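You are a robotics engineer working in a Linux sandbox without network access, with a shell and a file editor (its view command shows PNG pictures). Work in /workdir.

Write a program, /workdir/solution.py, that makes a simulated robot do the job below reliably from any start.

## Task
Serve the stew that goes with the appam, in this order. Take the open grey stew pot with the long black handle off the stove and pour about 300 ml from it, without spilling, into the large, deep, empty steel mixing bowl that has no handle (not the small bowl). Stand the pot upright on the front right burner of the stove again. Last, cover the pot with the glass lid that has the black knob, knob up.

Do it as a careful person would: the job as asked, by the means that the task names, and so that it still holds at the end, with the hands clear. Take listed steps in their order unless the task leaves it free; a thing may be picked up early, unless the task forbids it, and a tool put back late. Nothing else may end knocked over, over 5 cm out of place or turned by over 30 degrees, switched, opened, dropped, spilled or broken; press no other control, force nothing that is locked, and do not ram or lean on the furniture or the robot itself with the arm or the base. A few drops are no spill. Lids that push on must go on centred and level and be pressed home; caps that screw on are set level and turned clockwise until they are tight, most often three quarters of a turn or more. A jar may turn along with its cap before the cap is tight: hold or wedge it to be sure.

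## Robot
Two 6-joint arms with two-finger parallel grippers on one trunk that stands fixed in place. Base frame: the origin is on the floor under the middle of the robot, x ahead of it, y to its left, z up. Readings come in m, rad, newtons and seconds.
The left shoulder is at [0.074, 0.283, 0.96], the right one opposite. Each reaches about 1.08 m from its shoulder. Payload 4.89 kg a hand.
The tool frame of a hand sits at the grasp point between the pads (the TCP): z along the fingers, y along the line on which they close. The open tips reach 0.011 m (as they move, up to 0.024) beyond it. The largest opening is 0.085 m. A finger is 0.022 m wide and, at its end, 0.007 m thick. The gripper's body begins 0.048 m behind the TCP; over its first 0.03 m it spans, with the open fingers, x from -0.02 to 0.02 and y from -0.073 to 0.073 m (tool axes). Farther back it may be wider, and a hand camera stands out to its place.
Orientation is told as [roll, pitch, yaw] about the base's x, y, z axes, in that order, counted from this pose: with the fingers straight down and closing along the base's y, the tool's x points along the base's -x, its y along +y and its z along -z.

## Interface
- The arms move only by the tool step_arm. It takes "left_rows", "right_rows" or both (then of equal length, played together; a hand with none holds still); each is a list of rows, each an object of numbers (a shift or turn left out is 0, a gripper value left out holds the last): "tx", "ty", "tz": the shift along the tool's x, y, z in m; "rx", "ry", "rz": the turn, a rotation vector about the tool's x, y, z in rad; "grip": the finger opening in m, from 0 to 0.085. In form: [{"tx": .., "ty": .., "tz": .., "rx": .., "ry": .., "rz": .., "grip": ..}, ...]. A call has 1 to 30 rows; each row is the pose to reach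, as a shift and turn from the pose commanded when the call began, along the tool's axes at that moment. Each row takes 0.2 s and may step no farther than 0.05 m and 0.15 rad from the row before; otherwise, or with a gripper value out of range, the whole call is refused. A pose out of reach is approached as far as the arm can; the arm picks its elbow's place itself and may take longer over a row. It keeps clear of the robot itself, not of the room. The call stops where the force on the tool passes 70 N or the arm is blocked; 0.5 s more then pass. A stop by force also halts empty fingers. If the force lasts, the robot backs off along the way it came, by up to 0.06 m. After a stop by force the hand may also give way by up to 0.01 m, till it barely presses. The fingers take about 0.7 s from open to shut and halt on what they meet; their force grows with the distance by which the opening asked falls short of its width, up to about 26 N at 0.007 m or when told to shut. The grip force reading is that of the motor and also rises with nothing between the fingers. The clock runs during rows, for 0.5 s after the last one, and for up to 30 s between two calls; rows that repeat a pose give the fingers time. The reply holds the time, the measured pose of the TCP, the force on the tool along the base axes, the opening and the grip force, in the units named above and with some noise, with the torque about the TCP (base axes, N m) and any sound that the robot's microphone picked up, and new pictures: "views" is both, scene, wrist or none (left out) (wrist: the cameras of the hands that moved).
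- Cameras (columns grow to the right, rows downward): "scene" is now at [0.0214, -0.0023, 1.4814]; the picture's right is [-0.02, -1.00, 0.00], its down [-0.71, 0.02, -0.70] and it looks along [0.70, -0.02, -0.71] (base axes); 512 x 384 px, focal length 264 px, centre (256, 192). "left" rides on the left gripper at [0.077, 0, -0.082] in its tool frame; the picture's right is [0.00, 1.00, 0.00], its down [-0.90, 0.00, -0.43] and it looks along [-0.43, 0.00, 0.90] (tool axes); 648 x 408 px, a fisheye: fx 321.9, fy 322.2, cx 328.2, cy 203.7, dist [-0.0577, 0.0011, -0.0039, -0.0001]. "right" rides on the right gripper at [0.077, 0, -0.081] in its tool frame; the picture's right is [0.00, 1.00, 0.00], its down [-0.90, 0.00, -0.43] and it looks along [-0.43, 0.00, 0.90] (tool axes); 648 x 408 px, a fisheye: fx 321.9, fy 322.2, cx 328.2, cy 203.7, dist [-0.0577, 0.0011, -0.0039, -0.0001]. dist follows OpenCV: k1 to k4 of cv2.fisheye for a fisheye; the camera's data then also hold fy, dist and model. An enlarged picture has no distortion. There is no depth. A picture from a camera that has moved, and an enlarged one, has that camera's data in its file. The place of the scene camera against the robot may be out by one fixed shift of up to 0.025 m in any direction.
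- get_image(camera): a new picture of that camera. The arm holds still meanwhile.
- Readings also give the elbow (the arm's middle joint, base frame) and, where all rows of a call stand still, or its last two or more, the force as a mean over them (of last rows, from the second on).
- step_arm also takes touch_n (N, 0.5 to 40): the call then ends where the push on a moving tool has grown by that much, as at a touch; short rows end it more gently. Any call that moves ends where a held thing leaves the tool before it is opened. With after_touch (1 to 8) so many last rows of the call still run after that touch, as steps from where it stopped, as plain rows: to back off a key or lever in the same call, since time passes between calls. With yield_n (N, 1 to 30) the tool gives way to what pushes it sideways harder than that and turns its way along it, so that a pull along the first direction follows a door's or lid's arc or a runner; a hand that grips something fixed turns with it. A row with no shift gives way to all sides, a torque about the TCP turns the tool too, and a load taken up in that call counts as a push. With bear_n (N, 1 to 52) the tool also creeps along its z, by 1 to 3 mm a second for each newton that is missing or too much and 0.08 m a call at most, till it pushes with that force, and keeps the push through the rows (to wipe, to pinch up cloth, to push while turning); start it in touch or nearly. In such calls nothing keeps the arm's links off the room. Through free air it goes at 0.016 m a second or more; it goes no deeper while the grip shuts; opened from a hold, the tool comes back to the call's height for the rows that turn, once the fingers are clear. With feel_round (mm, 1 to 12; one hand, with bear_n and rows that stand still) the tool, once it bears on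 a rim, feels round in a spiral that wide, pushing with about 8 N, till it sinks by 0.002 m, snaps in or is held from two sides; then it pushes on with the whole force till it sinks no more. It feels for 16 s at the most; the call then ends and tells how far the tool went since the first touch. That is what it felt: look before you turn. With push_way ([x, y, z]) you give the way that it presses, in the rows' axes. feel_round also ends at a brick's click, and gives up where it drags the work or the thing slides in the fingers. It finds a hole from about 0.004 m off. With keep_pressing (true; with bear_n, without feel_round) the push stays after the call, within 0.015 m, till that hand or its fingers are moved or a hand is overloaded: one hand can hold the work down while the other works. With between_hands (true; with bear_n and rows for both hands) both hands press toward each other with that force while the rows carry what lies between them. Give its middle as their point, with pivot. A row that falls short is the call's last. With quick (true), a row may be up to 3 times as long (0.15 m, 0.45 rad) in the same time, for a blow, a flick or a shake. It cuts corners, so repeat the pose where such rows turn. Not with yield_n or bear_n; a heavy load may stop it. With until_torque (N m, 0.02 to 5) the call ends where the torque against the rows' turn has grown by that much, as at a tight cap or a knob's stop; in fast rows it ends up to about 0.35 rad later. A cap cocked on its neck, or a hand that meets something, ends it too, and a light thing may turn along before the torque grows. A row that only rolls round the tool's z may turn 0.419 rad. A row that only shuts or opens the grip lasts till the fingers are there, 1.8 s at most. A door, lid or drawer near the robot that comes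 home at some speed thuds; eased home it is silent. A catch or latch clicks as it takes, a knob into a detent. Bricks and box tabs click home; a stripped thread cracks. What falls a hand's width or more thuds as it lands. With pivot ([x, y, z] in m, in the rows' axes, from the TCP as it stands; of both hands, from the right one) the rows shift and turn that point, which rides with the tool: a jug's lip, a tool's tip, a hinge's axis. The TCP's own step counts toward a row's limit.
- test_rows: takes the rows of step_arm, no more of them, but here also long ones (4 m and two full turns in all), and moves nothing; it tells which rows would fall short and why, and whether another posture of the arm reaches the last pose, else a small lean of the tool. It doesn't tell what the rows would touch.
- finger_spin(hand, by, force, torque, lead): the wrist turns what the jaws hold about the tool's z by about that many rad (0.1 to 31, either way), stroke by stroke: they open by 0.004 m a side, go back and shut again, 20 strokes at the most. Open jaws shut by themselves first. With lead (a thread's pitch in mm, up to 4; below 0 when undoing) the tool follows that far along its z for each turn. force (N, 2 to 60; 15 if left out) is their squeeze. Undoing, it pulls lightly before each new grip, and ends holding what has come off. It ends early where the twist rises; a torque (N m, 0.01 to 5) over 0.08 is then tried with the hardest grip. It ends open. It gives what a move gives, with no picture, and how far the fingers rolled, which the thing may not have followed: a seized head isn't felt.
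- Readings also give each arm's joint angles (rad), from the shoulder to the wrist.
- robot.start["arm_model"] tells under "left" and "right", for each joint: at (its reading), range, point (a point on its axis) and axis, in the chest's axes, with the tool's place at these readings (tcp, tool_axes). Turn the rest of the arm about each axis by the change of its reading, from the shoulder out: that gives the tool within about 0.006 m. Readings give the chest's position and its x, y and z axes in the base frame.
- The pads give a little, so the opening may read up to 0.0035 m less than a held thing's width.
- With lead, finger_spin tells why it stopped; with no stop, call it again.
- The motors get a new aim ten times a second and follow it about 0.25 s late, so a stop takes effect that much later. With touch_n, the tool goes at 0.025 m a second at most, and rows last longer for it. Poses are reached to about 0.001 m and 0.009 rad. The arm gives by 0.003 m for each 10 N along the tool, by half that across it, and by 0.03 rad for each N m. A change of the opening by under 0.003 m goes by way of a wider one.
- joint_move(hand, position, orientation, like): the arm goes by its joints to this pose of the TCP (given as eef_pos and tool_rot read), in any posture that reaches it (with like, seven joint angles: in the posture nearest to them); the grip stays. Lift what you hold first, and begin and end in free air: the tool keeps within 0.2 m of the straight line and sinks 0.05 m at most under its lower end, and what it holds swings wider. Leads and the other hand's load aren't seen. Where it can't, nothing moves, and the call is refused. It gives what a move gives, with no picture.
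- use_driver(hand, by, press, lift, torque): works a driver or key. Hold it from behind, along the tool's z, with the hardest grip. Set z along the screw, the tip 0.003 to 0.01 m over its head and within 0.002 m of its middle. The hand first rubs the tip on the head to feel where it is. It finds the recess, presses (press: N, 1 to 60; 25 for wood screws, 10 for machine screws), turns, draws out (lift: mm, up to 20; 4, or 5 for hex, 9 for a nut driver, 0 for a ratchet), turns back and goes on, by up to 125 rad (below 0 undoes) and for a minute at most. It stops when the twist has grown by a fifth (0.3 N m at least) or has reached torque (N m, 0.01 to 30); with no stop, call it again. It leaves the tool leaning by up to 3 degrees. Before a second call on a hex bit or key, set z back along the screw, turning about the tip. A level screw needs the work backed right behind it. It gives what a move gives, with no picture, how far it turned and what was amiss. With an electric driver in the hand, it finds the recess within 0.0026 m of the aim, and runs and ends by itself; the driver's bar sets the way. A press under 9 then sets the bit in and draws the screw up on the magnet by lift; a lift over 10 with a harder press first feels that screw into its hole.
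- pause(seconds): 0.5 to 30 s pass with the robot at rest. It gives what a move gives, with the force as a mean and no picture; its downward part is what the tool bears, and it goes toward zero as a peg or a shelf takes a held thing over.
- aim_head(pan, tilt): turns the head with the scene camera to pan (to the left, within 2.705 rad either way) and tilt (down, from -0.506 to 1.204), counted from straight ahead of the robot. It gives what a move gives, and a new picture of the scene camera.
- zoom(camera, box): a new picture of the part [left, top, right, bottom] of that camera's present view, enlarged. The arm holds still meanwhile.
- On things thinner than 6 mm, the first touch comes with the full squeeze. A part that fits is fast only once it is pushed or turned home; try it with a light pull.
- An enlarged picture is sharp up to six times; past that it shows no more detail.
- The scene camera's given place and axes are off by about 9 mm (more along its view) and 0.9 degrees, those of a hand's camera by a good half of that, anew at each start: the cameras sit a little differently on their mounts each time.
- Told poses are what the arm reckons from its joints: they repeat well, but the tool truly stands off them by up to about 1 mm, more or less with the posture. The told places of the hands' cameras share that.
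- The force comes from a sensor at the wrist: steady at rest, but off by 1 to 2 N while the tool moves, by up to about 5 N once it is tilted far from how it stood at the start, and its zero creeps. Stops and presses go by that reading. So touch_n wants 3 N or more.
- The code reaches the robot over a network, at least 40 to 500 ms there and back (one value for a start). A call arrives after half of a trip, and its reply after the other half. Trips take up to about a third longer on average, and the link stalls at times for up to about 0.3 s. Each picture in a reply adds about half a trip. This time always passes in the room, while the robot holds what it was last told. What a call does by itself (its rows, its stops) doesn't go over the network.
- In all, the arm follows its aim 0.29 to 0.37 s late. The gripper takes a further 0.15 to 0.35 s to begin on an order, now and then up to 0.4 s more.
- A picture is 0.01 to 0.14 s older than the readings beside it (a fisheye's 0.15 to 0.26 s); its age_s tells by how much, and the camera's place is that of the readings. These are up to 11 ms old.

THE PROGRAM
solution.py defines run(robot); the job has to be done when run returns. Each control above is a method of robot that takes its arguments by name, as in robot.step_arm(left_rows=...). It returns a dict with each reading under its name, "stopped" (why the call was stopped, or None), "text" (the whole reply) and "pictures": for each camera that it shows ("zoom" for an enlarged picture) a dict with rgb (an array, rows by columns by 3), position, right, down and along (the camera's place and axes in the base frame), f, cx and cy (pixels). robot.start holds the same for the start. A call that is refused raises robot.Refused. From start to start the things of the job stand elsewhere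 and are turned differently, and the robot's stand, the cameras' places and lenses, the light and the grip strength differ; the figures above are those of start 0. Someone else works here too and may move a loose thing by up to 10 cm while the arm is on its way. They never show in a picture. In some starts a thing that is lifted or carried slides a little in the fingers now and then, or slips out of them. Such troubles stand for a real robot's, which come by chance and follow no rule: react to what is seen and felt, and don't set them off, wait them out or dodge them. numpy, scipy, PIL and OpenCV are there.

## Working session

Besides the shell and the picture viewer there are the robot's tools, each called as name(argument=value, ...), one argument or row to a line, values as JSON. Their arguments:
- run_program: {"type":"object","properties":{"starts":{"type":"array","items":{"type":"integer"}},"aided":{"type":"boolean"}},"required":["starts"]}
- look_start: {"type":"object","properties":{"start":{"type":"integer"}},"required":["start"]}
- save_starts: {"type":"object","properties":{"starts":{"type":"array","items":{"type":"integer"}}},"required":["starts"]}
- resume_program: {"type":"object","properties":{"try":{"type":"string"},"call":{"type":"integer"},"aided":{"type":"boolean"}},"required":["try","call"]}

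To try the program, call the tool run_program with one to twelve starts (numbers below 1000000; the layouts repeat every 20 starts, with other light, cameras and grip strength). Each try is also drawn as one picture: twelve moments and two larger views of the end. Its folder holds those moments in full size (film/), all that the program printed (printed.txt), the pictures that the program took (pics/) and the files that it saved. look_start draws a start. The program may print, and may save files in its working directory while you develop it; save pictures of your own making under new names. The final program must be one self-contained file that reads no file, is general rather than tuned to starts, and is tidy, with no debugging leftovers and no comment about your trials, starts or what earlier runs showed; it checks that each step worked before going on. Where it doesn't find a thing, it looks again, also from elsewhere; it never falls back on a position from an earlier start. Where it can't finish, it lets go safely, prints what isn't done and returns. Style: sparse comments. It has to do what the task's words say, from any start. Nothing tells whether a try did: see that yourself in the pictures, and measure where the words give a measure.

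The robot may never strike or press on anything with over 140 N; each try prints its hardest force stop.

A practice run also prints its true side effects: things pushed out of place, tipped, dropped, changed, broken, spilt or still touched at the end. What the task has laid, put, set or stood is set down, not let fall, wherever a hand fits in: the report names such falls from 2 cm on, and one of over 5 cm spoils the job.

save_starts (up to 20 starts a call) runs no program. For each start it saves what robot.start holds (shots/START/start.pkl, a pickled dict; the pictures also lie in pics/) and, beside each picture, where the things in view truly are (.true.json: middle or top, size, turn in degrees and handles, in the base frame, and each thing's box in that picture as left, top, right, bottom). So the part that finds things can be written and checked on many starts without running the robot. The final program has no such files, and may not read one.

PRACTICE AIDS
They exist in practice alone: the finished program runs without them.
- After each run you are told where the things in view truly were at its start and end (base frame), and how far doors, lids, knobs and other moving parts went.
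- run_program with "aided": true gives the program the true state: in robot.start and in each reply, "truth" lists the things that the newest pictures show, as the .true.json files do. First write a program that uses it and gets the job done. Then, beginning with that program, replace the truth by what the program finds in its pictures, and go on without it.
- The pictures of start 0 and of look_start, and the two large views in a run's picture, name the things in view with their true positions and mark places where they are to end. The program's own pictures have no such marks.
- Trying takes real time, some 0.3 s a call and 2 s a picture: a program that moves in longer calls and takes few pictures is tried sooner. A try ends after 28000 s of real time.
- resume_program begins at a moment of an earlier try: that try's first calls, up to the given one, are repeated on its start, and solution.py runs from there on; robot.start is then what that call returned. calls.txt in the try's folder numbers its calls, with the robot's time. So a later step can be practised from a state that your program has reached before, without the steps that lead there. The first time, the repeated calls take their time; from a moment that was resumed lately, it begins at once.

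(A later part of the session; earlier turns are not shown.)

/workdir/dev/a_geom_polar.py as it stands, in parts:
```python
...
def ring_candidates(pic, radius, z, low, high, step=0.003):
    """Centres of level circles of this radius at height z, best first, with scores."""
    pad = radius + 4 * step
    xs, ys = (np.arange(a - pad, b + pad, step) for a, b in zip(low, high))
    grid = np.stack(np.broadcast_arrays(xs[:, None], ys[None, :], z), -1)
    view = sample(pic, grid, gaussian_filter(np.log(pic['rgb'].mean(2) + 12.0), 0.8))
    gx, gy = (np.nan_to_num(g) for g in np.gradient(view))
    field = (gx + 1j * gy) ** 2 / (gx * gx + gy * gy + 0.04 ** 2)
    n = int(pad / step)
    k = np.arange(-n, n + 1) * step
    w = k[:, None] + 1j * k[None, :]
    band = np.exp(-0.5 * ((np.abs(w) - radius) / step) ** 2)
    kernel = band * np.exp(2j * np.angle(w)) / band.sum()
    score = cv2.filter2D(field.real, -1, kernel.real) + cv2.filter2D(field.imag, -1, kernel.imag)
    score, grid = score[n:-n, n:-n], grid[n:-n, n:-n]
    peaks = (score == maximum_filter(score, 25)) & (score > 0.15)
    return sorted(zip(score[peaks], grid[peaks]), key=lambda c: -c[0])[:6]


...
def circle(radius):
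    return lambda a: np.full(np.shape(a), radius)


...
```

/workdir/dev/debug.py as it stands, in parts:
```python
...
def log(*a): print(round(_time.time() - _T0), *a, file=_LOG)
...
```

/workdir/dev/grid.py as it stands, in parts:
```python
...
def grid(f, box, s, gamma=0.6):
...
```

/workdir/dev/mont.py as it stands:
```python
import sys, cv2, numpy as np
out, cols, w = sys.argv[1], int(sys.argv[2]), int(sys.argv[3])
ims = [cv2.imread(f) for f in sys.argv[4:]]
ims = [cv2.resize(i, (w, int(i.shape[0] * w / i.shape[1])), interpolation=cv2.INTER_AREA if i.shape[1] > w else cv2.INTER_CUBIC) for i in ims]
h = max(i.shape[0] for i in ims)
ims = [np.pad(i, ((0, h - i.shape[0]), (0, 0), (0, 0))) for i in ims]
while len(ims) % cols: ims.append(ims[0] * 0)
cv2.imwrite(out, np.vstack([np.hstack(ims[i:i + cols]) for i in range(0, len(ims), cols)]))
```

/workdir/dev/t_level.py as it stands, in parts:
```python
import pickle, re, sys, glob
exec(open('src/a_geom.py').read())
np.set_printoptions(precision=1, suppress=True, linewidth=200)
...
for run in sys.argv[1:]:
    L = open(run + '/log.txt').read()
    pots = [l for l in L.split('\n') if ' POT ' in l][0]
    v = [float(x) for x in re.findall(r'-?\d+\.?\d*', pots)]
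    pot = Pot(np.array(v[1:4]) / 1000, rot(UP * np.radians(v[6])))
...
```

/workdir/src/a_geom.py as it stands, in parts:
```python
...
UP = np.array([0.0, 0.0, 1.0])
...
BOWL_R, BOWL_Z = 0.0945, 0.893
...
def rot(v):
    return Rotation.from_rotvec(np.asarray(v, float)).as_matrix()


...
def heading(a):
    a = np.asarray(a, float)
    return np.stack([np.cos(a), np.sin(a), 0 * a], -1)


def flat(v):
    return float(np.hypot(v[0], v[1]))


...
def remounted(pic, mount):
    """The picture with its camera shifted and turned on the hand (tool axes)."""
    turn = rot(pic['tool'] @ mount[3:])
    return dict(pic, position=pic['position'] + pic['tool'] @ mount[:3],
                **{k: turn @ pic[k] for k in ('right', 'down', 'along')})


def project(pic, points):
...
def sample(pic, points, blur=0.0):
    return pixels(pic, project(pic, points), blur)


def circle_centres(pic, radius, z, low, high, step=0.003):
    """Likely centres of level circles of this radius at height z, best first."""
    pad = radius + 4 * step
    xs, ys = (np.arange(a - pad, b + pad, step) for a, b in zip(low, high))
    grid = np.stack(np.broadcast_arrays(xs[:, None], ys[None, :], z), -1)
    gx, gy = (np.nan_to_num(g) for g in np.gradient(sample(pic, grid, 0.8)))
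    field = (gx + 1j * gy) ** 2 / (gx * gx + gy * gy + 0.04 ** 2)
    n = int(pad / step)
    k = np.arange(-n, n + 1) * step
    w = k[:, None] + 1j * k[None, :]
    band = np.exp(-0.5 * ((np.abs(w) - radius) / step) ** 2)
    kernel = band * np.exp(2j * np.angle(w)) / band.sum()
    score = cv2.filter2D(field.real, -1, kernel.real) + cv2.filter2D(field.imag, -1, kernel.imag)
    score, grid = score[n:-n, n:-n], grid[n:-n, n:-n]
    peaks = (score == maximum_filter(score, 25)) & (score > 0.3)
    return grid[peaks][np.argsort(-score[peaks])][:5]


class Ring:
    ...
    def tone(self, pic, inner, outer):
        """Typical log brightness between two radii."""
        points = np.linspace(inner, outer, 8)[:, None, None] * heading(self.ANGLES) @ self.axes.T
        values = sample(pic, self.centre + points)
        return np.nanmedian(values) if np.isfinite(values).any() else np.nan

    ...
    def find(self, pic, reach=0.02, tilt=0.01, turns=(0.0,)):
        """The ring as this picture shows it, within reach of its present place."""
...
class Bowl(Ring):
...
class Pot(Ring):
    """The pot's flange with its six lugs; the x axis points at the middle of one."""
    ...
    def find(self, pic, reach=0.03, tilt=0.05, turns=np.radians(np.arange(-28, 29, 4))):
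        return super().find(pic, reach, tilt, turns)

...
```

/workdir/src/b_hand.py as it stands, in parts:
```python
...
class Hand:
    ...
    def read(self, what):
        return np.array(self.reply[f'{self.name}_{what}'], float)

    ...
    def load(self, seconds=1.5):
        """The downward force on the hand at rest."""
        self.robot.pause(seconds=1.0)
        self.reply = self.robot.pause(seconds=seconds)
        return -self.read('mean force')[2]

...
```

```bash
cd /workdir && cat > dev/t_level2.py <<'E'
import pickle, re, sys, glob
exec(open('src/a_geom.py').read())
np.set_printoptions(precision=1, suppress=True, linewidth=200)
def edge(pic, pot, d, r):
    a = np.radians(np.arange(0, 360, 1.0)); ways = heading(a)
    c = pot.centre - d * UP
    P0 = c + r * ways
    t = (pot.centre[2] - P0[:, 2]) / (pic['position'][2] - P0[:, 2])
    Q = P0 + t[:, None] * (pic['position'] - P0)
    vis = np.hypot(*(Q - pot.centre)[:, :2].T) < 0.072
    dr = np.arange(-0.005, 0.005, 0.0001)
    V = sample(pic, c + (r + dr)[:, None, None] * ways, 0.8)
    g = -gaussian_filter(V, (3, 1), order=(1, 0))
    k = np.nan_to_num(g).argmax(0)
    ok = vis & (k > 3) & (k < len(dr) - 4)
    return (c + (r + dr[k])[:, None] * ways)[ok]
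def fit(pics, pots, d, r):
    for it in range(3):
        pts = [edge(pic, pot, d, r) for pic, pot in zip(pics, pots)]
        def err(x):
            out = []
            for pic, pot, P in zip(pics, pots, pts):
                e = pic['position']; z = pot.centre[2] - x[0]
                H = e + (P - e) * ((z - e[2]) / (P[:, 2] - e[2]))[:, None]
                out.append(np.hypot(*(H - pot.centre)[:, :2].T) - x[1])
            return np.concatenate(out) / 0.0003
        s = least_squares(err, [d, r], loss='cauchy', x_scale=0.001)
        d, r = s.x
    return d, r, pts, np.median(np.abs(s.fun)) * 0.3
k = 0
for run in sys.argv[1:]:
    L = open(run + '/log.txt').read()
    pots = [l for l in L.split('\n') if ' POT ' in l][0]
    v = [float(x) for x in re.findall(r'-?\d+\.?\d*', pots)]
    pot = Pot(np.array(v[1:4]) / 1000, rot(UP * np.radians(v[6])))
    for f in sorted(glob.glob(run + '/p*.pkl')):
        pic = pickle.load(open(f, 'rb'))
        if pic.get('model') == 'fisheye': continue
        p = pot.find(pic, tilt=0.1)
        if p.seen < 0.7 or abs(p.centre[2] - 1.03) > 0.006: continue
        n = int(f.split('/')[-1][1:3])
        d, r, pts, res = fit([pic], [p], 0.026 if n < 9 else 0.0385, 0.081 if n < 9 else 0.0868)
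        print(f, 'depth %.1f r %.1f n %d res %.2f' % (d * 1000, r * 1000, len(pts[0]), res))
        im = pic['rgb'][:, :, ::-1].copy()
        for u in project(pic, pts[0]): cv2.circle(im, tuple(int(x) for x in u), 1, (0, 0, 255), -1)
        cv2.imwrite('/tmp/d/lv_%s_%02d.png' % (run.split('start')[-1], n), im)
E
python dev/t_level2.py runs/021_start*; python dev/mont.py /tmp/d/m.png 2 760 /tmp/d/lv_5_0[478].png /tmp/d/lv_5_18.png
```

```text
runs/021_start0/p04_left.pkl depth 18.2 r 78.7 n 159 res 0.40
runs/021_start0/p05_left.pkl depth 20.9 r 78.3 n 171 res 0.62
runs/021_start0/p06_left.pkl depth 23.6 r 81.1 n 152 res 0.95
runs/021_start0/p07_left.pkl depth 23.5 r 77.8 n 168 res 1.42
runs/021_start0/p08_right.pkl depth 22.7 r 78.4 n 156 res 0.46
runs/021_start0/p18_right.pkl depth 39.3 r 87.3 n 139 res 0.20
runs/021_start15/p04_left.pkl depth 24.3 r 82.5 n 145 res 0.20
runs/021_start15/p05_left.pkl depth 24.4 r 81.1 n 159 res 0.44
runs/021_start15/p06_left.pkl depth 22.0 r 79.7 n 160 res 0.92
runs/021_start15/p07_left.pkl depth 25.7 r 83.3 n 152 res 0.19
runs/021_start15/p08_right.pkl depth 31.0 r 86.4 n 135 res 0.11
runs/021_start15/p16_right.pkl depth 41.6 r 89.9 n 134 res 0.10
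runs/021_start17/p04_left.pkl depth 17.1 r 78.2 n 159 res 0.39
runs/021_start17/p05_left.pkl depth 21.0 r 78.6 n 169 res 0.82
runs/021_start17/p06_left.pkl depth 23.1 r 81.2 n 148 res 0.75
runs/021_start17/p08_right.pkl depth 26.1 r 81.3 n 151 res 0.50
runs/021_start17/p18_right.pkl depth 40.5 r 88.2 n 138 res 0.19
runs/021_start5/p04_left.pkl depth 17.2 r 78.3 n 159 res 0.42
runs/021_start5/p05_left.pkl depth 21.3 r 79.3 n 163 res 0.58
runs/021_start5/p06_left.pkl depth 21.9 r 80.2 n 154 res 0.52
runs/021_start5/p07_left.pkl depth 24.2 r 79.2 n 164 res 0.71
runs/021_start5/p08_right.pkl depth 27.0 r 81.8 n 150 res 0.81
runs/021_start5/p18_right.pkl depth 40.6 r 87.7 n 139 res 0.10
```

View /tmp/d/m.png

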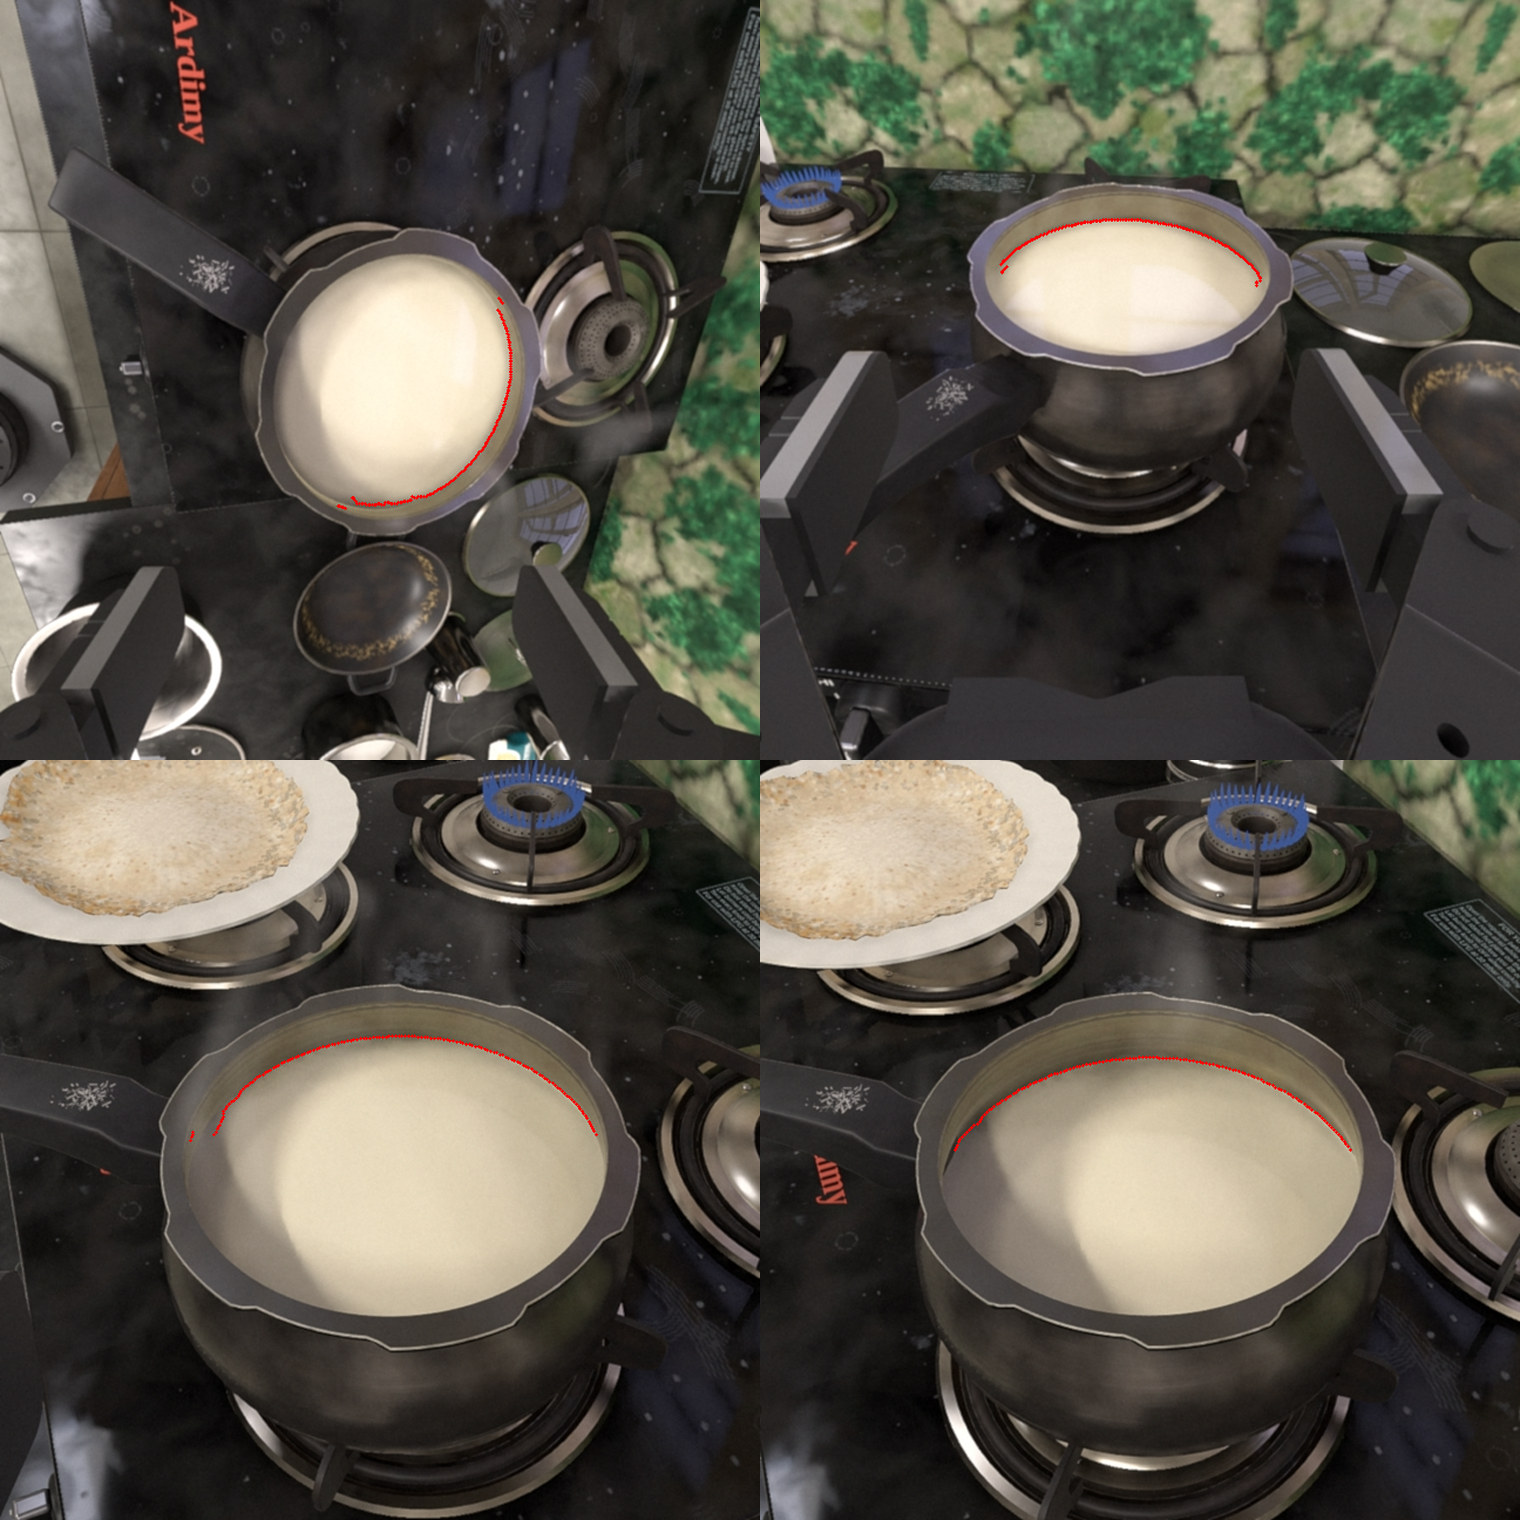

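```bash
cd /workdir && cat > dev/t_bowl.py <<'E'
import pickle, re, sys, glob
exec(open('src/a_geom.py').read())
np.set_printoptions(precision=1, suppress=True, linewidth=200)
ims = []
for run in sys.argv[1:]:
    L = open(run + '/log.txt').read().split('\n')
    c = None
    for i, l in enumerate(L):
        if 'look p' in l: name = l.split()[-1]
        if 'again Bowl' in l or ('again None' in l and 'Bowl' in L[i - 1]):
            if 'Bowl' in l and float(l.split()[-1]) > 0.85:
                c = np.array([float(x) for x in re.findall(r'-?\d+\.?\d*', l)[1:4]]) / 1000
            pic = pickle.load(open(f'{run}/{name}.pkl', 'rb'))
            b = Bowl(c).find(pic)
            print(run[-8:], name, (b.centre - c) * 1000, 'seen %.2f' % b.seen, 'rim-out %.2f rim-in %.2f' % (b.tone(pic, 0.086, 0.092) - b.tone(pic, 0.102, 0.12), b.tone(pic, 0.086, 0.092) - b.tone(pic, 0.01, 0.05)),
                  'cands', [(round(flat(g - c) * 1000), round(Bowl(g).find(pic).seen, 2)) for g in circle_centres(pic, BOWL_R, c[2], c[:2] - 0.13, c[:2] + 0.13)],
                  'wrong', [round(Bowl(c + d * heading(a)).find(pic).seen, 2) for d, a in ((0.05, 0), (0.05, 2), (0.05, 4), (0.09, 1), (0.09, 3), (0.09, 5))])
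            u = project(pic, c).astype(int)
            cv2.imwrite(f'/tmp/d/b_{run[-2:]}_{name}.png', pic['rgb'][max(0, u[1] - 130):u[1] + 130, max(0, u[0] - 130):u[0] + 130, ::-1])
E
rm -f /tmp/d/b_*; python dev/t_bowl.py runs/021_start*; python dev/mont.py /tmp/d/m.png 6 260 /tmp/d/b_*
```

```text
1_start0 p02_right [0.1 0.4 0.3] seen 1.00 rim-out 0.92 rim-in 0.06 cands [(1, np.float64(1.0))] wrong [np.float64(0.16), np.float64(0.16), np.float64(0.13), np.float64(0.18), np.float64(0.12), np.float64(0.17)]
1_start0 p10_right [-0.  0.  0.] seen 0.94 rim-out 1.27 rim-in 0.27 cands [(1, np.float64(0.94))] wrong [np.float64(0.16), np.float64(0.12), np.float64(0.14), np.float64(0.14), np.float64(0.12), np.float64(0.13)]
1_start0 p12_right [  5.6   9.9 -17.7] seen 0.42 rim-out 0.94 rim-in 0.12 cands [(1, np.float64(0.41))] wrong [np.float64(0.22), np.float64(0.16), np.float64(0.16), np.float64(0.18), np.float64(0.11), np.float64(0.13)]
1_start0 p13_right [  1.2   2.5 -15.4] seen 0.46 rim-out 0.69 rim-in 0.36 cands [(4, np.float64(0.46))] wrong [np.float64(0.21), np.float64(0.13), np.float64(0.16), np.float64(0.13), np.float64(0.16), np.float64(0.13)]
1_start0 p14_right [  1.8   1.6 -11.3] seen 0.57 rim-out 1.02 rim-in 0.19 cands [(4, np.float64(0.58))] wrong [np.float64(0.13), np.float64(0.38), np.float64(0.12), np.float64(0.16), np.float64(0.11), np.float64(0.18)]
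1_start0 p15_right [ 0.4 -1.   0.4] seen 0.59 rim-out 0.78 rim-in 0.14 cands [(1, np.float64(0.58)), (141, np.float64(0.13))] wrong [np.float64(0.14), np.float64(0.09), np.float64(0.2), np.float64(0.09), np.float64(0.17), np.float64(0.14)]
_start15 p02_right [ 0.1 -0.1  0.1] seen 1.00 rim-out 1.03 rim-in 0.06 cands [(1, np.float64(1.0))] wrong [np.float64(0.15), np.float64(0.14), np.float64(0.17), np.float64(0.19), np.float64(0.15), np.float64(0.12)]
_start15 p10_right [0. 0. 0.] seen 1.00 rim-out 1.30 rim-in 0.24 cands [(1, np.float64(1.0))] wrong [np.float64(0.18), np.float64(0.31), np.float64(0.13), np.float64(0.22), np.float64(0.09), np.float64(0.11)]
_start15 p12_right [-0.  -0.8  0.8] seen 0.83 rim-out 0.74 rim-in -0.03 cands [(1, np.float64(0.83))] wrong [np.float64(0.18), np.float64(0.19), np.float64(0.15), np.float64(0.13), np.float64(0.12), np.float64(0.17)]
_start15 p13_right [-0.1 -0.3  0.1] seen 0.69 rim-out 0.69 rim-in -0.03 cands [(4, np.float64(0.69))] wrong [np.float64(0.14), np.float64(0.17), np.float64(0.13), np.float64(0.16), np.float64(0.14), np.float64(0.16)]
_start17 p02_right [-0. -0. -0.] seen 0.87 rim-out 0.86 rim-in 0.05 cands [(1, np.float64(0.86))] wrong [np.float64(0.2), np.float64(0.15), np.float64(0.17), np.float64(0.17), np.float64(0.13), np.float64(0.17)]
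_start17 p10_right [-0.1 -0.   0. ] seen 0.98 rim-out 1.19 rim-in 0.27 cands [(1, np.float64(0.98))] wrong [np.float64(0.16), np.float64(0.22), np.float64(0.19), np.float64(0.17), np.float64(0.11), np.float64(0.16)]
_start17 p12_right [  2.1   3.4 -15. ] seen 0.49 rim-out 0.96 rim-in 0.22 cands [(1, np.float64(0.48))] wrong [np.float64(0.24), np.float64(0.21), np.float64(0.16), np.float64(0.16), np.float64(0.14), np.float64(0.18)]
_start17 p13_right [  1.2   2.4 -15.9] seen 0.47 rim-out 0.63 rim-in 0.33 cands [(1, np.float64(0.47))] wrong [np.float64(0.21), np.float64(0.14), np.float64(0.19), np.float64(0.21), np.float64(0.14), np.float64(0.23)]
_start17 p14_right [  2.5   2.7 -12.2] seen 0.44 rim-out 0.98 rim-in 0.23 cands [(3, np.float64(0.39))] wrong [np.float64(0.21), np.float64(0.13), np.float64(0.15), np.float64(0.12), np.float64(0.14), np.float64(0.18)]
_start17 p15_right [-0.  -0.1 -1.2] seen 0.62 rim-out 0.67 rim-in 0.15 cands [(1, np.float64(0.63)), (139, np.float64(0.24))] wrong [np.float64(0.18), np.float64(0.13), np.float64(0.19), np.float64(0.16), np.float64(0.17), np.float64(0.17)]
1_start5 p02_right [0.4 0.2 0.5] seen 0.96 rim-out 0.92 rim-in 0.05 cands [(1, np.float64(0.96))] wrong [np.float64(0.17), np.float64(0.14), np.float64(0.16), np.float64(0.12), np.float64(0.09), np.float64(0.17)]
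1_start5 p10_right [ 0.1 -0.   0.1] seen 0.97 rim-out 1.15 rim-in 0.27 cands [(1, np.float64(0.97))] wrong [np.float64(0.15), np.float64(0.16), np.float64(0.13), np.float64(0.14), np.float64(0.15), np.float64(0.11)]
1_start5 p12_right [  3.2   2.7 -13.9] seen 0.43 rim-out 0.96 rim-in 0.19 cands [(1, np.float64(0.42))] wrong [np.float64(0.12), np.float64(0.12), np.float64(0.2), np.float64(0.13), np.float64(0.12), np.float64(0.2)]
1_start5 p13_right [  3.8   3.  -16.2] seen 0.47 rim-out 0.58 rim-in 0.27 cands [(4, np.float64(0.47))] wrong [np.float64(0.15), np.float64(0.17), np.float64(0.14), np.float64(0.15), np.float64(0.21), np.float64(0.14)]
1_start5 p14_right [ 1.4  2.  -9. ] seen 0.53 rim-out 1.05 rim-in 0.23 cands [(1, np.float64(0.54))] wrong [np.float64(0.16), np.float64(0.32), np.float64(0.17), np.float64(0.13), np.float64(0.17), np.float64(0.16)]
1_start5 p15_right [ 2.7 -0.1  0.4] seen 0.60 rim-out 0.84 rim-in 0.32 cands [(4, np.float64(0.6)), (133, np.float64(0.16))] wrong [np.float64(0.12), np.float64(0.13), np.float64(0.19), np.float64(0.11), np.float64(0.16), np.float64(0.14)]
```

View /tmp/d/m.png

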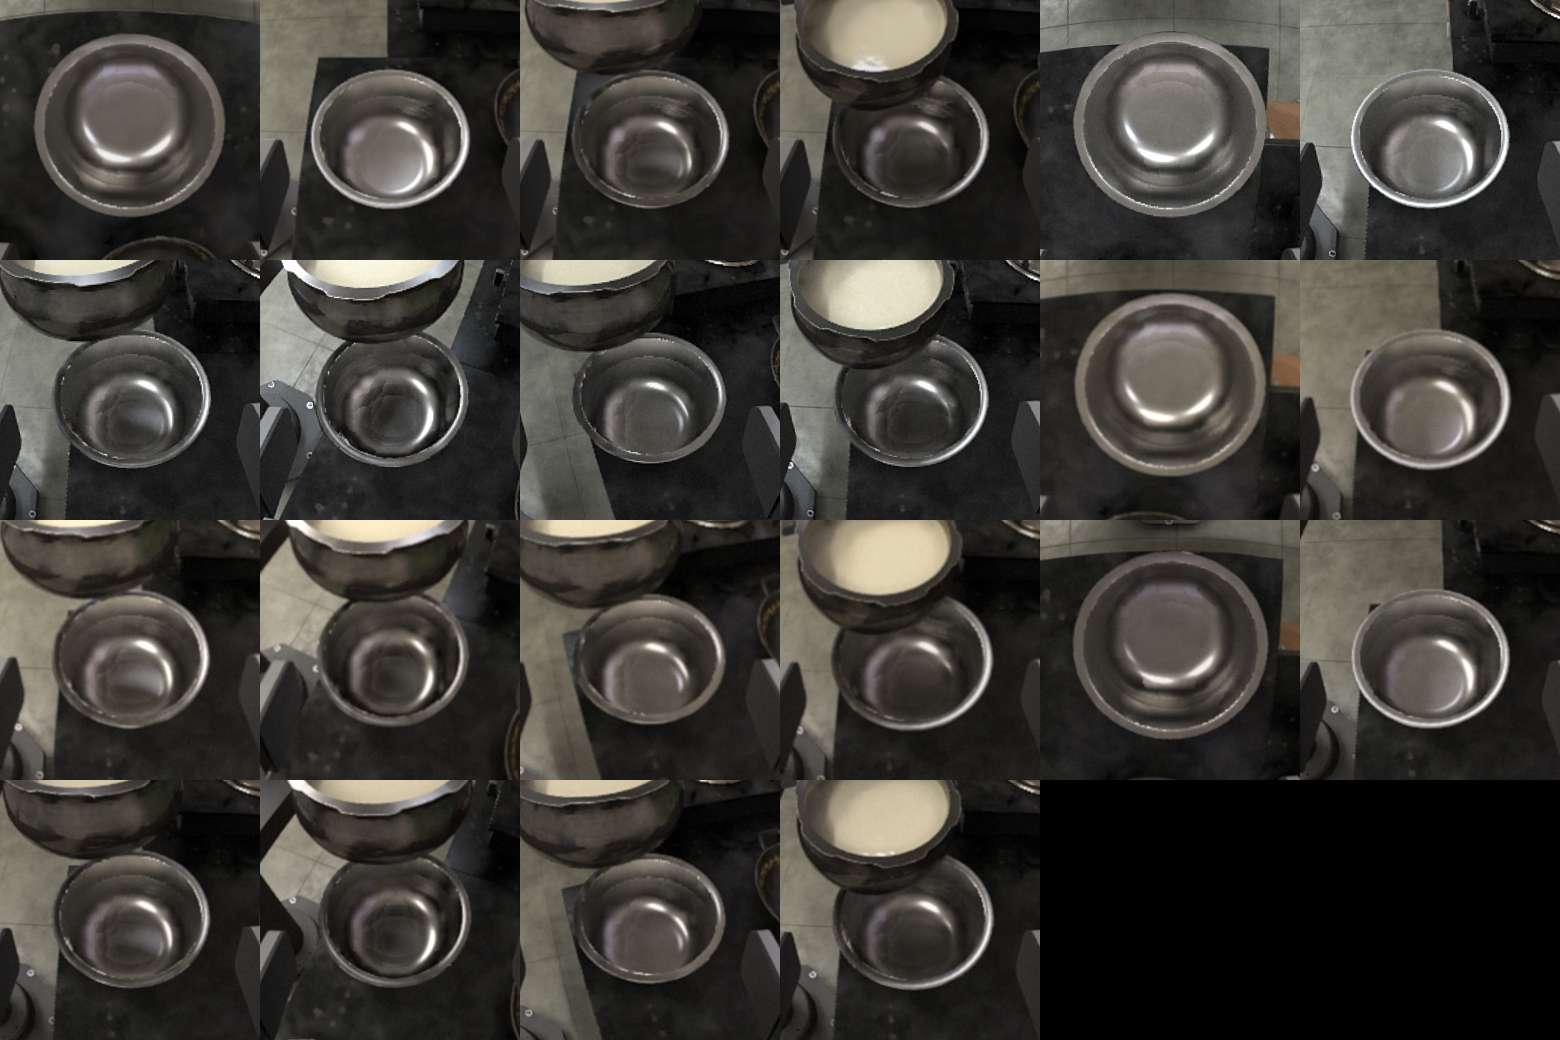

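```bash
cd /workdir && cat > dev/t_bowl2.py <<'E'
import pickle, re, sys, glob
src = open('src/a_geom.py').read().replace("return grid[peaks][np.argsort(-score[peaks])][:5]", "return list(zip(grid[peaks][np.argsort(-score[peaks])][:5], np.sort(score[peaks])[::-1]))").replace('score > 0.3', 'score > 0.15')
exec(src)
np.set_printoptions(precision=1, suppress=True, linewidth=200)
for run in sys.argv[1:]:
    L = open(run + '/log.txt').read().split('\n')
    c = None
    for i, l in enumerate(L):
        if 'look p' in l: name = l.split()[-1]
        if 'again Bowl' in l or ('again None' in l and 'Bowl' in L[i - 1]):
            if 'Bowl' in l and float(l.split()[-1]) > 0.85:
                c = np.array([float(x) for x in re.findall(r'-?\d+\.?\d*', l)[1:4]]) / 1000
            pic = pickle.load(open(f'{run}/{name}.pkl', 'rb'))
            print(run[-8:], name, c*1000, [(round(flat(g - c) * 1000), round(float(s), 2)) for g, s in circle_centres(pic, BOWL_R, c[2], c[:2] - 0.15, c[:2] + 0.15)],
               [(round(flat(g - c) * 1000), round(float(s), 2)) for g, s in circle_centres(pic, BOWL_R-0.003, c[2], c[:2] - 0.15, c[:2] + 0.15)][:2])
E
python dev/t_bowl2.py runs/021_start*
```

```text
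1_start0 p02_right [538.1  46.7 895.7] [(2, 0.84)] [(2, 0.85)]
1_start0 p10_right [543.1  43.1 899.5] [(2, 0.75), (184, 0.2)] [(5, 0.8), (186, 0.19)]
1_start0 p12_right [543.1  43.1 899.5] [(2, 0.69), (150, 0.16), (195, 0.15)] [(5, 0.69), (186, 0.16)]
1_start0 p13_right [543.1  43.1 899.5] [(2, 0.61), (179, 0.22), (212, 0.21), (150, 0.19), (187, 0.18)] [(2, 0.69), (72, 0.24)]
1_start0 p14_right [543.1  43.1 899.5] [(2, 0.7), (185, 0.2), (167, 0.19), (183, 0.17)] [(5, 0.72), (168, 0.2)]
1_start0 p15_right [543.1  43.1 899.5] [(2, 0.63), (149, 0.36), (143, 0.32), (76, 0.23), (146, 0.18)] [(2, 0.62), (149, 0.35)]
_start15 p02_right [ 568.8 -130.2  894.3] [(2, 0.78), (160, 0.2)] [(2, 0.8), (160, 0.18)]
_start15 p10_right [ 569.8 -131.6  898. ] [(2, 0.84), (177, 0.19), (174, 0.16)] [(5, 0.83), (184, 0.18)]
_start15 p12_right [ 569.8 -131.6  898. ] [(2, 0.68), (206, 0.17), (178, 0.17)] [(5, 0.63), (185, 0.22)]
_start15 p13_right [ 569.8 -131.6  898. ] [(5, 0.57), (135, 0.27), (208, 0.16)] [(5, 0.54), (146, 0.26)]
_start17 p02_right [577.2  55.4 897.1] [(2, 0.68)] [(2, 0.7), (176, 0.18)]
_start17 p10_right [575.4  54.  895.8] [(2, 0.71)] [(2, 0.79)]
_start17 p12_right [575.4  54.  895.8] [(2, 0.67), (206, 0.17)] [(2, 0.69), (167, 0.17)]
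_start17 p13_right [575.4  54.  895.8] [(2, 0.63), (74, 0.24), (179, 0.21), (206, 0.16), (167, 0.16)] [(2, 0.69), (74, 0.22)]
_start17 p14_right [575.4  54.  895.8] [(2, 0.66), (150, 0.15)] [(5, 0.61), (159, 0.18)]
_start17 p15_right [575.4  54.  895.8] [(2, 0.52), (139, 0.31), (206, 0.19)] [(5, 0.58), (136, 0.28)]
1_start5 p02_right [496.7 -11.9 900.4] [(2, 0.77), (173, 0.16)] [(2, 0.78)]
1_start5 p10_right [488.9 -18.1 896.9] [(2, 0.7), (173, 0.16)] [(5, 0.79), (175, 0.19)]
1_start5 p12_right [488.9 -18.1 896.9] [(2, 0.67), (178, 0.18), (171, 0.16), (146, 0.15)] [(5, 0.71), (165, 0.18)]
1_start5 p13_right [488.9 -18.1 896.9] [(5, 0.6), (68, 0.27), (179, 0.23), (163, 0.22), (80, 0.18)] [(5, 0.66), (206, 0.21)]
1_start5 p14_right [488.9 -18.1 896.9] [(2, 0.67), (134, 0.17), (187, 0.17), (171, 0.17)] [(5, 0.66), (149, 0.18)]
1_start5 p15_right [488.9 -18.1 896.9] [(5, 0.59), (131, 0.35), (76, 0.22), (161, 0.21), (173, 0.16)] [(5, 0.6), (153, 0.34)]
```

```bash
cd /workdir && cat runs/*/printed.txt runs/*/calls.txt runs/*/log.txt 2>/dev/null | grep -i -E 'stopped|left the|slip' | sed 's/[0-9.-]\+/N/g' | cut -c1-260 | sort | uniq -c | sort -rn | head -20; head -c 1500 runs/021_start17/calls.txt; echo; sed 's/ sag.*//' runs/021_start17/log.txt | cut -c1-190 | grep -v '^[0-9]*     find' | sed -n '/DONE return_pot/,$p'
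```

```text
      4 stopped stopped in row N (left hand): the held thing left the tool; the commanded pose is now the measured one
      4 stopped stopped in row N (left hand): the force on the tool changed by as much as was asked; the commanded pose now lies on the row's line, as far along as the tool got
      3 Stopped: left hand: a pose is out of reachN Not done: covering the potN
      2 dict_keys(['stopped', 'text', 'clock', 'left_eef_pos', 'left_tool_rot', 'left_contact_force', 'left_moment', 'left_opening', 'left_finger_force', 'left_joint angles', 'left_elbow', 'right_eef_pos', 'right_tool_rot', 'right_contact_force', 'right_moment', 'righ
1 1.8 s step_arm
2 2.0 s get_image
3 5.7 s step_arm
4 5.9 s get_image
5 10.3 s step_arm
6 12.3 s step_arm
7 12.5 s get_image
8 18.6 s step_arm
9 18.9 s zoom
10 23.5 s step_arm
11 23.7 s zoom
12 28.4 s step_arm
13 28.6 s zoom
14 33.5 s step_arm
15 35.6 s joint_move
16 37.0 s joint_move
17 38.6 s joint_move
18 40.1 s joint_move
19 41.6 s joint_move
20 43.2 s joint_move
21 45.0 s joint_move
22 46.7 s joint_move
23 49.1 s step_arm
24 49.3 s zoom
25 51.0 s test_rows
26 53.6 s step_arm
27 58.2 s step_arm
28 58.5 s zoom
29 60.4 s step_arm
30 62.1 s pause
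31 63.4 s pause
32 68.6 s step_arm
33 72.0 s step_arm
34 73.0 s step_arm
35 75.7 s step_arm
36 78.1 s step_arm
37 80.6 s step_arm
38 83.0 s step_arm
39 84.8 s pause
40 86.1 s pause
41 89.8 s step_arm
42 90.0 s zoom
43 93.1 s step_arm
44 93.4 s get_image
45 94.0 s test_rows
46 98.9 s step_arm
47 99.2 s zoom
48 102.2 s step_arm
49 102.4 s get_image
50 104.6 s step_arm
51 104.9 s get_image
52 107.6 s step_arm
53 107.8 s get_image
54 111.2 s step_arm
55 112.7 s step_arm
56 112.9 s get_image
57 115.3 s pause
58 118.1 s pause
59 121.7 s step_arm
60 123.5 s pause
61 124.8 s pause
62 126.5 s pause
63 127.7 s pause
64 129.4 s pause
65 130.6 s pause
66 134.8 s step_arm
67 136.5 s pause
68 139.2 s pause
69 142.5 s step_arm
70 148.0 s step_arm
71 150.8 s step_arm
72 151.1 s zoom
73 153.9 s step_arm
74 154.1 s zoom
75 156.0 s step_arm
76 159.6 s step_arm
77 161.9 s step_arm
78 164.5 s step_arm
79 166.8 s step_arm
80 168.2 s step_arm
81 168.4 s z
589 DONE return_pot None
593   play 6 None None False right t191.5 p[ 481.4 -250.9 1267.9] F[ 0.4 -0.5  0. ] M[ 0.1  0.  -0. ] open 85.2 ff 0
597   look p19_right
599   play 9 None None False right t194.9 p[ 613.6 -479.9 1027.1] F[-0.3  0.3 -0.1] M[-0.1 -0.1  0. ] open 85.2 ff 0
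605   look p20_right
605   again Lid [ 607.3 -476.5  805.1] n[-0.2  0.2] yaw 0.0 seen 0.99
605 DONE search Lid [ 607.3 -476.5  805.1] n[-0.2  0.2] yaw 0.0 seen 0.99
606   reaches True
607   play 1 0.085 None False right t196.9 p[ 610.7 -476.3 1026.9] F[ 0.  -0.3 -0.1] M[ 0.1 -0.  -0. ] open 85.2 ff 0
608   play 3 None None False right t198.3 p[ 611.  -476.1  914.8] F[0.1 0.1 0.4] M[-0. -0.  0.] open 85.2 ff 0
610   look p21_right
611   again Lid [ 626.4 -523.2  805.6] n[-1.1  0.6] yaw 0.0 seen 0.92
612   play 2 None None False right t200.2 p[ 609.9 -476.2  984.4] F[-0.1 -0.4 -0.4] M[ 0.1 -0.  -0. ] open 85.2 ff 0
614   reaches True
615   play 2 0.085 None False right t201.7 p[ 628.4 -522.3  984.7] F[0.1 0.1 0.2] M[-0.  0.  0.] open 85.2 ff 0
616   play 2 None None False right t202.9 p[ 629.  -522.4  914.4] F[-0.1  0.   0.7] M[-0. -0.  0.] open 85.2 ff 0
618   look p22_right
619   again Lid [ 640.9 -556.2  805.9] n[-0.9  0.4] yaw 0.0 seen 0.94
620   play 2 None None False right t204.9 p[ 628.5 -522.1  984.6] F[ 0.2  0.1 -0.3] M[-0.  0.  0.] open 85.2 ff 0
620   reaches True
621   play 1 0.085 None False right t206.2 p[ 643.5 -555.4  984.6] F[-0.3  0.2  0.2] M[-0.  -0.1 -0. ] open 85.2 ff 0
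622   play 2 None None False right t207.5 p[ 643.4 -555.5  914.9] F[-0.4 -0.2  0.3] M[ 0.  -0.1  0. ] open 85.2 ff 0
624   look p23_right
625   again Lid [ 641.2 -556.2  805.3] n[-0.8  0.1] yaw 0.0 seen 1.00
626   play 2 None None False right t209.4 p[ 644.7 -555.6  869.2] F[-0.4  0.   0.1] M[ 0.  -0.1  0. ] open 85.2 ff 0
628   play 7 None 4 False right t211.8 p[ 644.6 -555.5  844.3] F[-0.2  0.1  0.4] M[-0. -0.  0.] open 85.2 ff 0
632   play 2 0.0 None False right t214.4 p[ 644.7 -555.8  846.1] F[-1.3 -0.2  5.1] M[ 0.4 -0.1  0.2] open 49.2 ff 20
634   play 5 None None False right t216.2 p[ 644.3 -555.8  863.6] F[-1.   1.1 -0.3] M[-0.3  0.  -0.1] open 49.2 ff 21
634 DONE take_lid <<run_path>.Hold object at 0x7f41a81820f0>
640   play 23 None None False right t221.7 p[ 582.  -350.5  863.2] F[-1.2 -0.4  1.6] M[ 0.3 -0.1  0.2] open 48.8 ff 21
642   play 23 None 4 True right t223.0 p[ 581.8 -350.5  863.2] F[-0.2  0.6  0.1] M[-0.3 -0.  -0. ] open 48.8 ff 20
645   play 2 0.085 None False right t224.8 p[ 581.8 -350.6  863.2] F[0.1 0.2 0.1] M[-0.  0. -0.] open 85.2 ff 0
647   play 6 None None False right t226.8 p[ 581.1 -350.5  983.1] F[ 0.   0.2 -0.2] M[-0. -0. -0.] open 85.2 ff 0
647 DONE put_lid None
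649   play 9 None None False right t229.4 p[ 479.2 -252.  1269.6] F[ 0.1 -0.3 -0.1] M[ 0. -0. -0.] open 85.2 ff 0
654   look p24_right
657   play 7 None None False right t232.4 p[ 578.6 -354.8 1030.6] F[0.  0.4 0.5] M[-0.1 -0.   0. ] open 85.2 ff 0
660   look p25_right
661   again Lid [ 577.8 -352.2  804.9] n[-1.1 -0.3] yaw -0.0 seen 0.97
661 DONE search Lid [ 577.8 -352.2  804.9] n[-1.1 -0.3] yaw -0.0 seen 0.97
663   play 11 None None False right t236.2 p[ 299.  -601.9 1247.7] F[ 0.4  0.  -0.1] M[ 0.  0. -0.] open 85.2 ff 0
665   reaches True
668 play RAISED Trouble('left hand: a pose is out of reach')
668 take_lid RAISED Trouble('left hand: a pose is out of reach')
668 cover_pot RAISED Trouble('left hand: a pose is out of reach')
```

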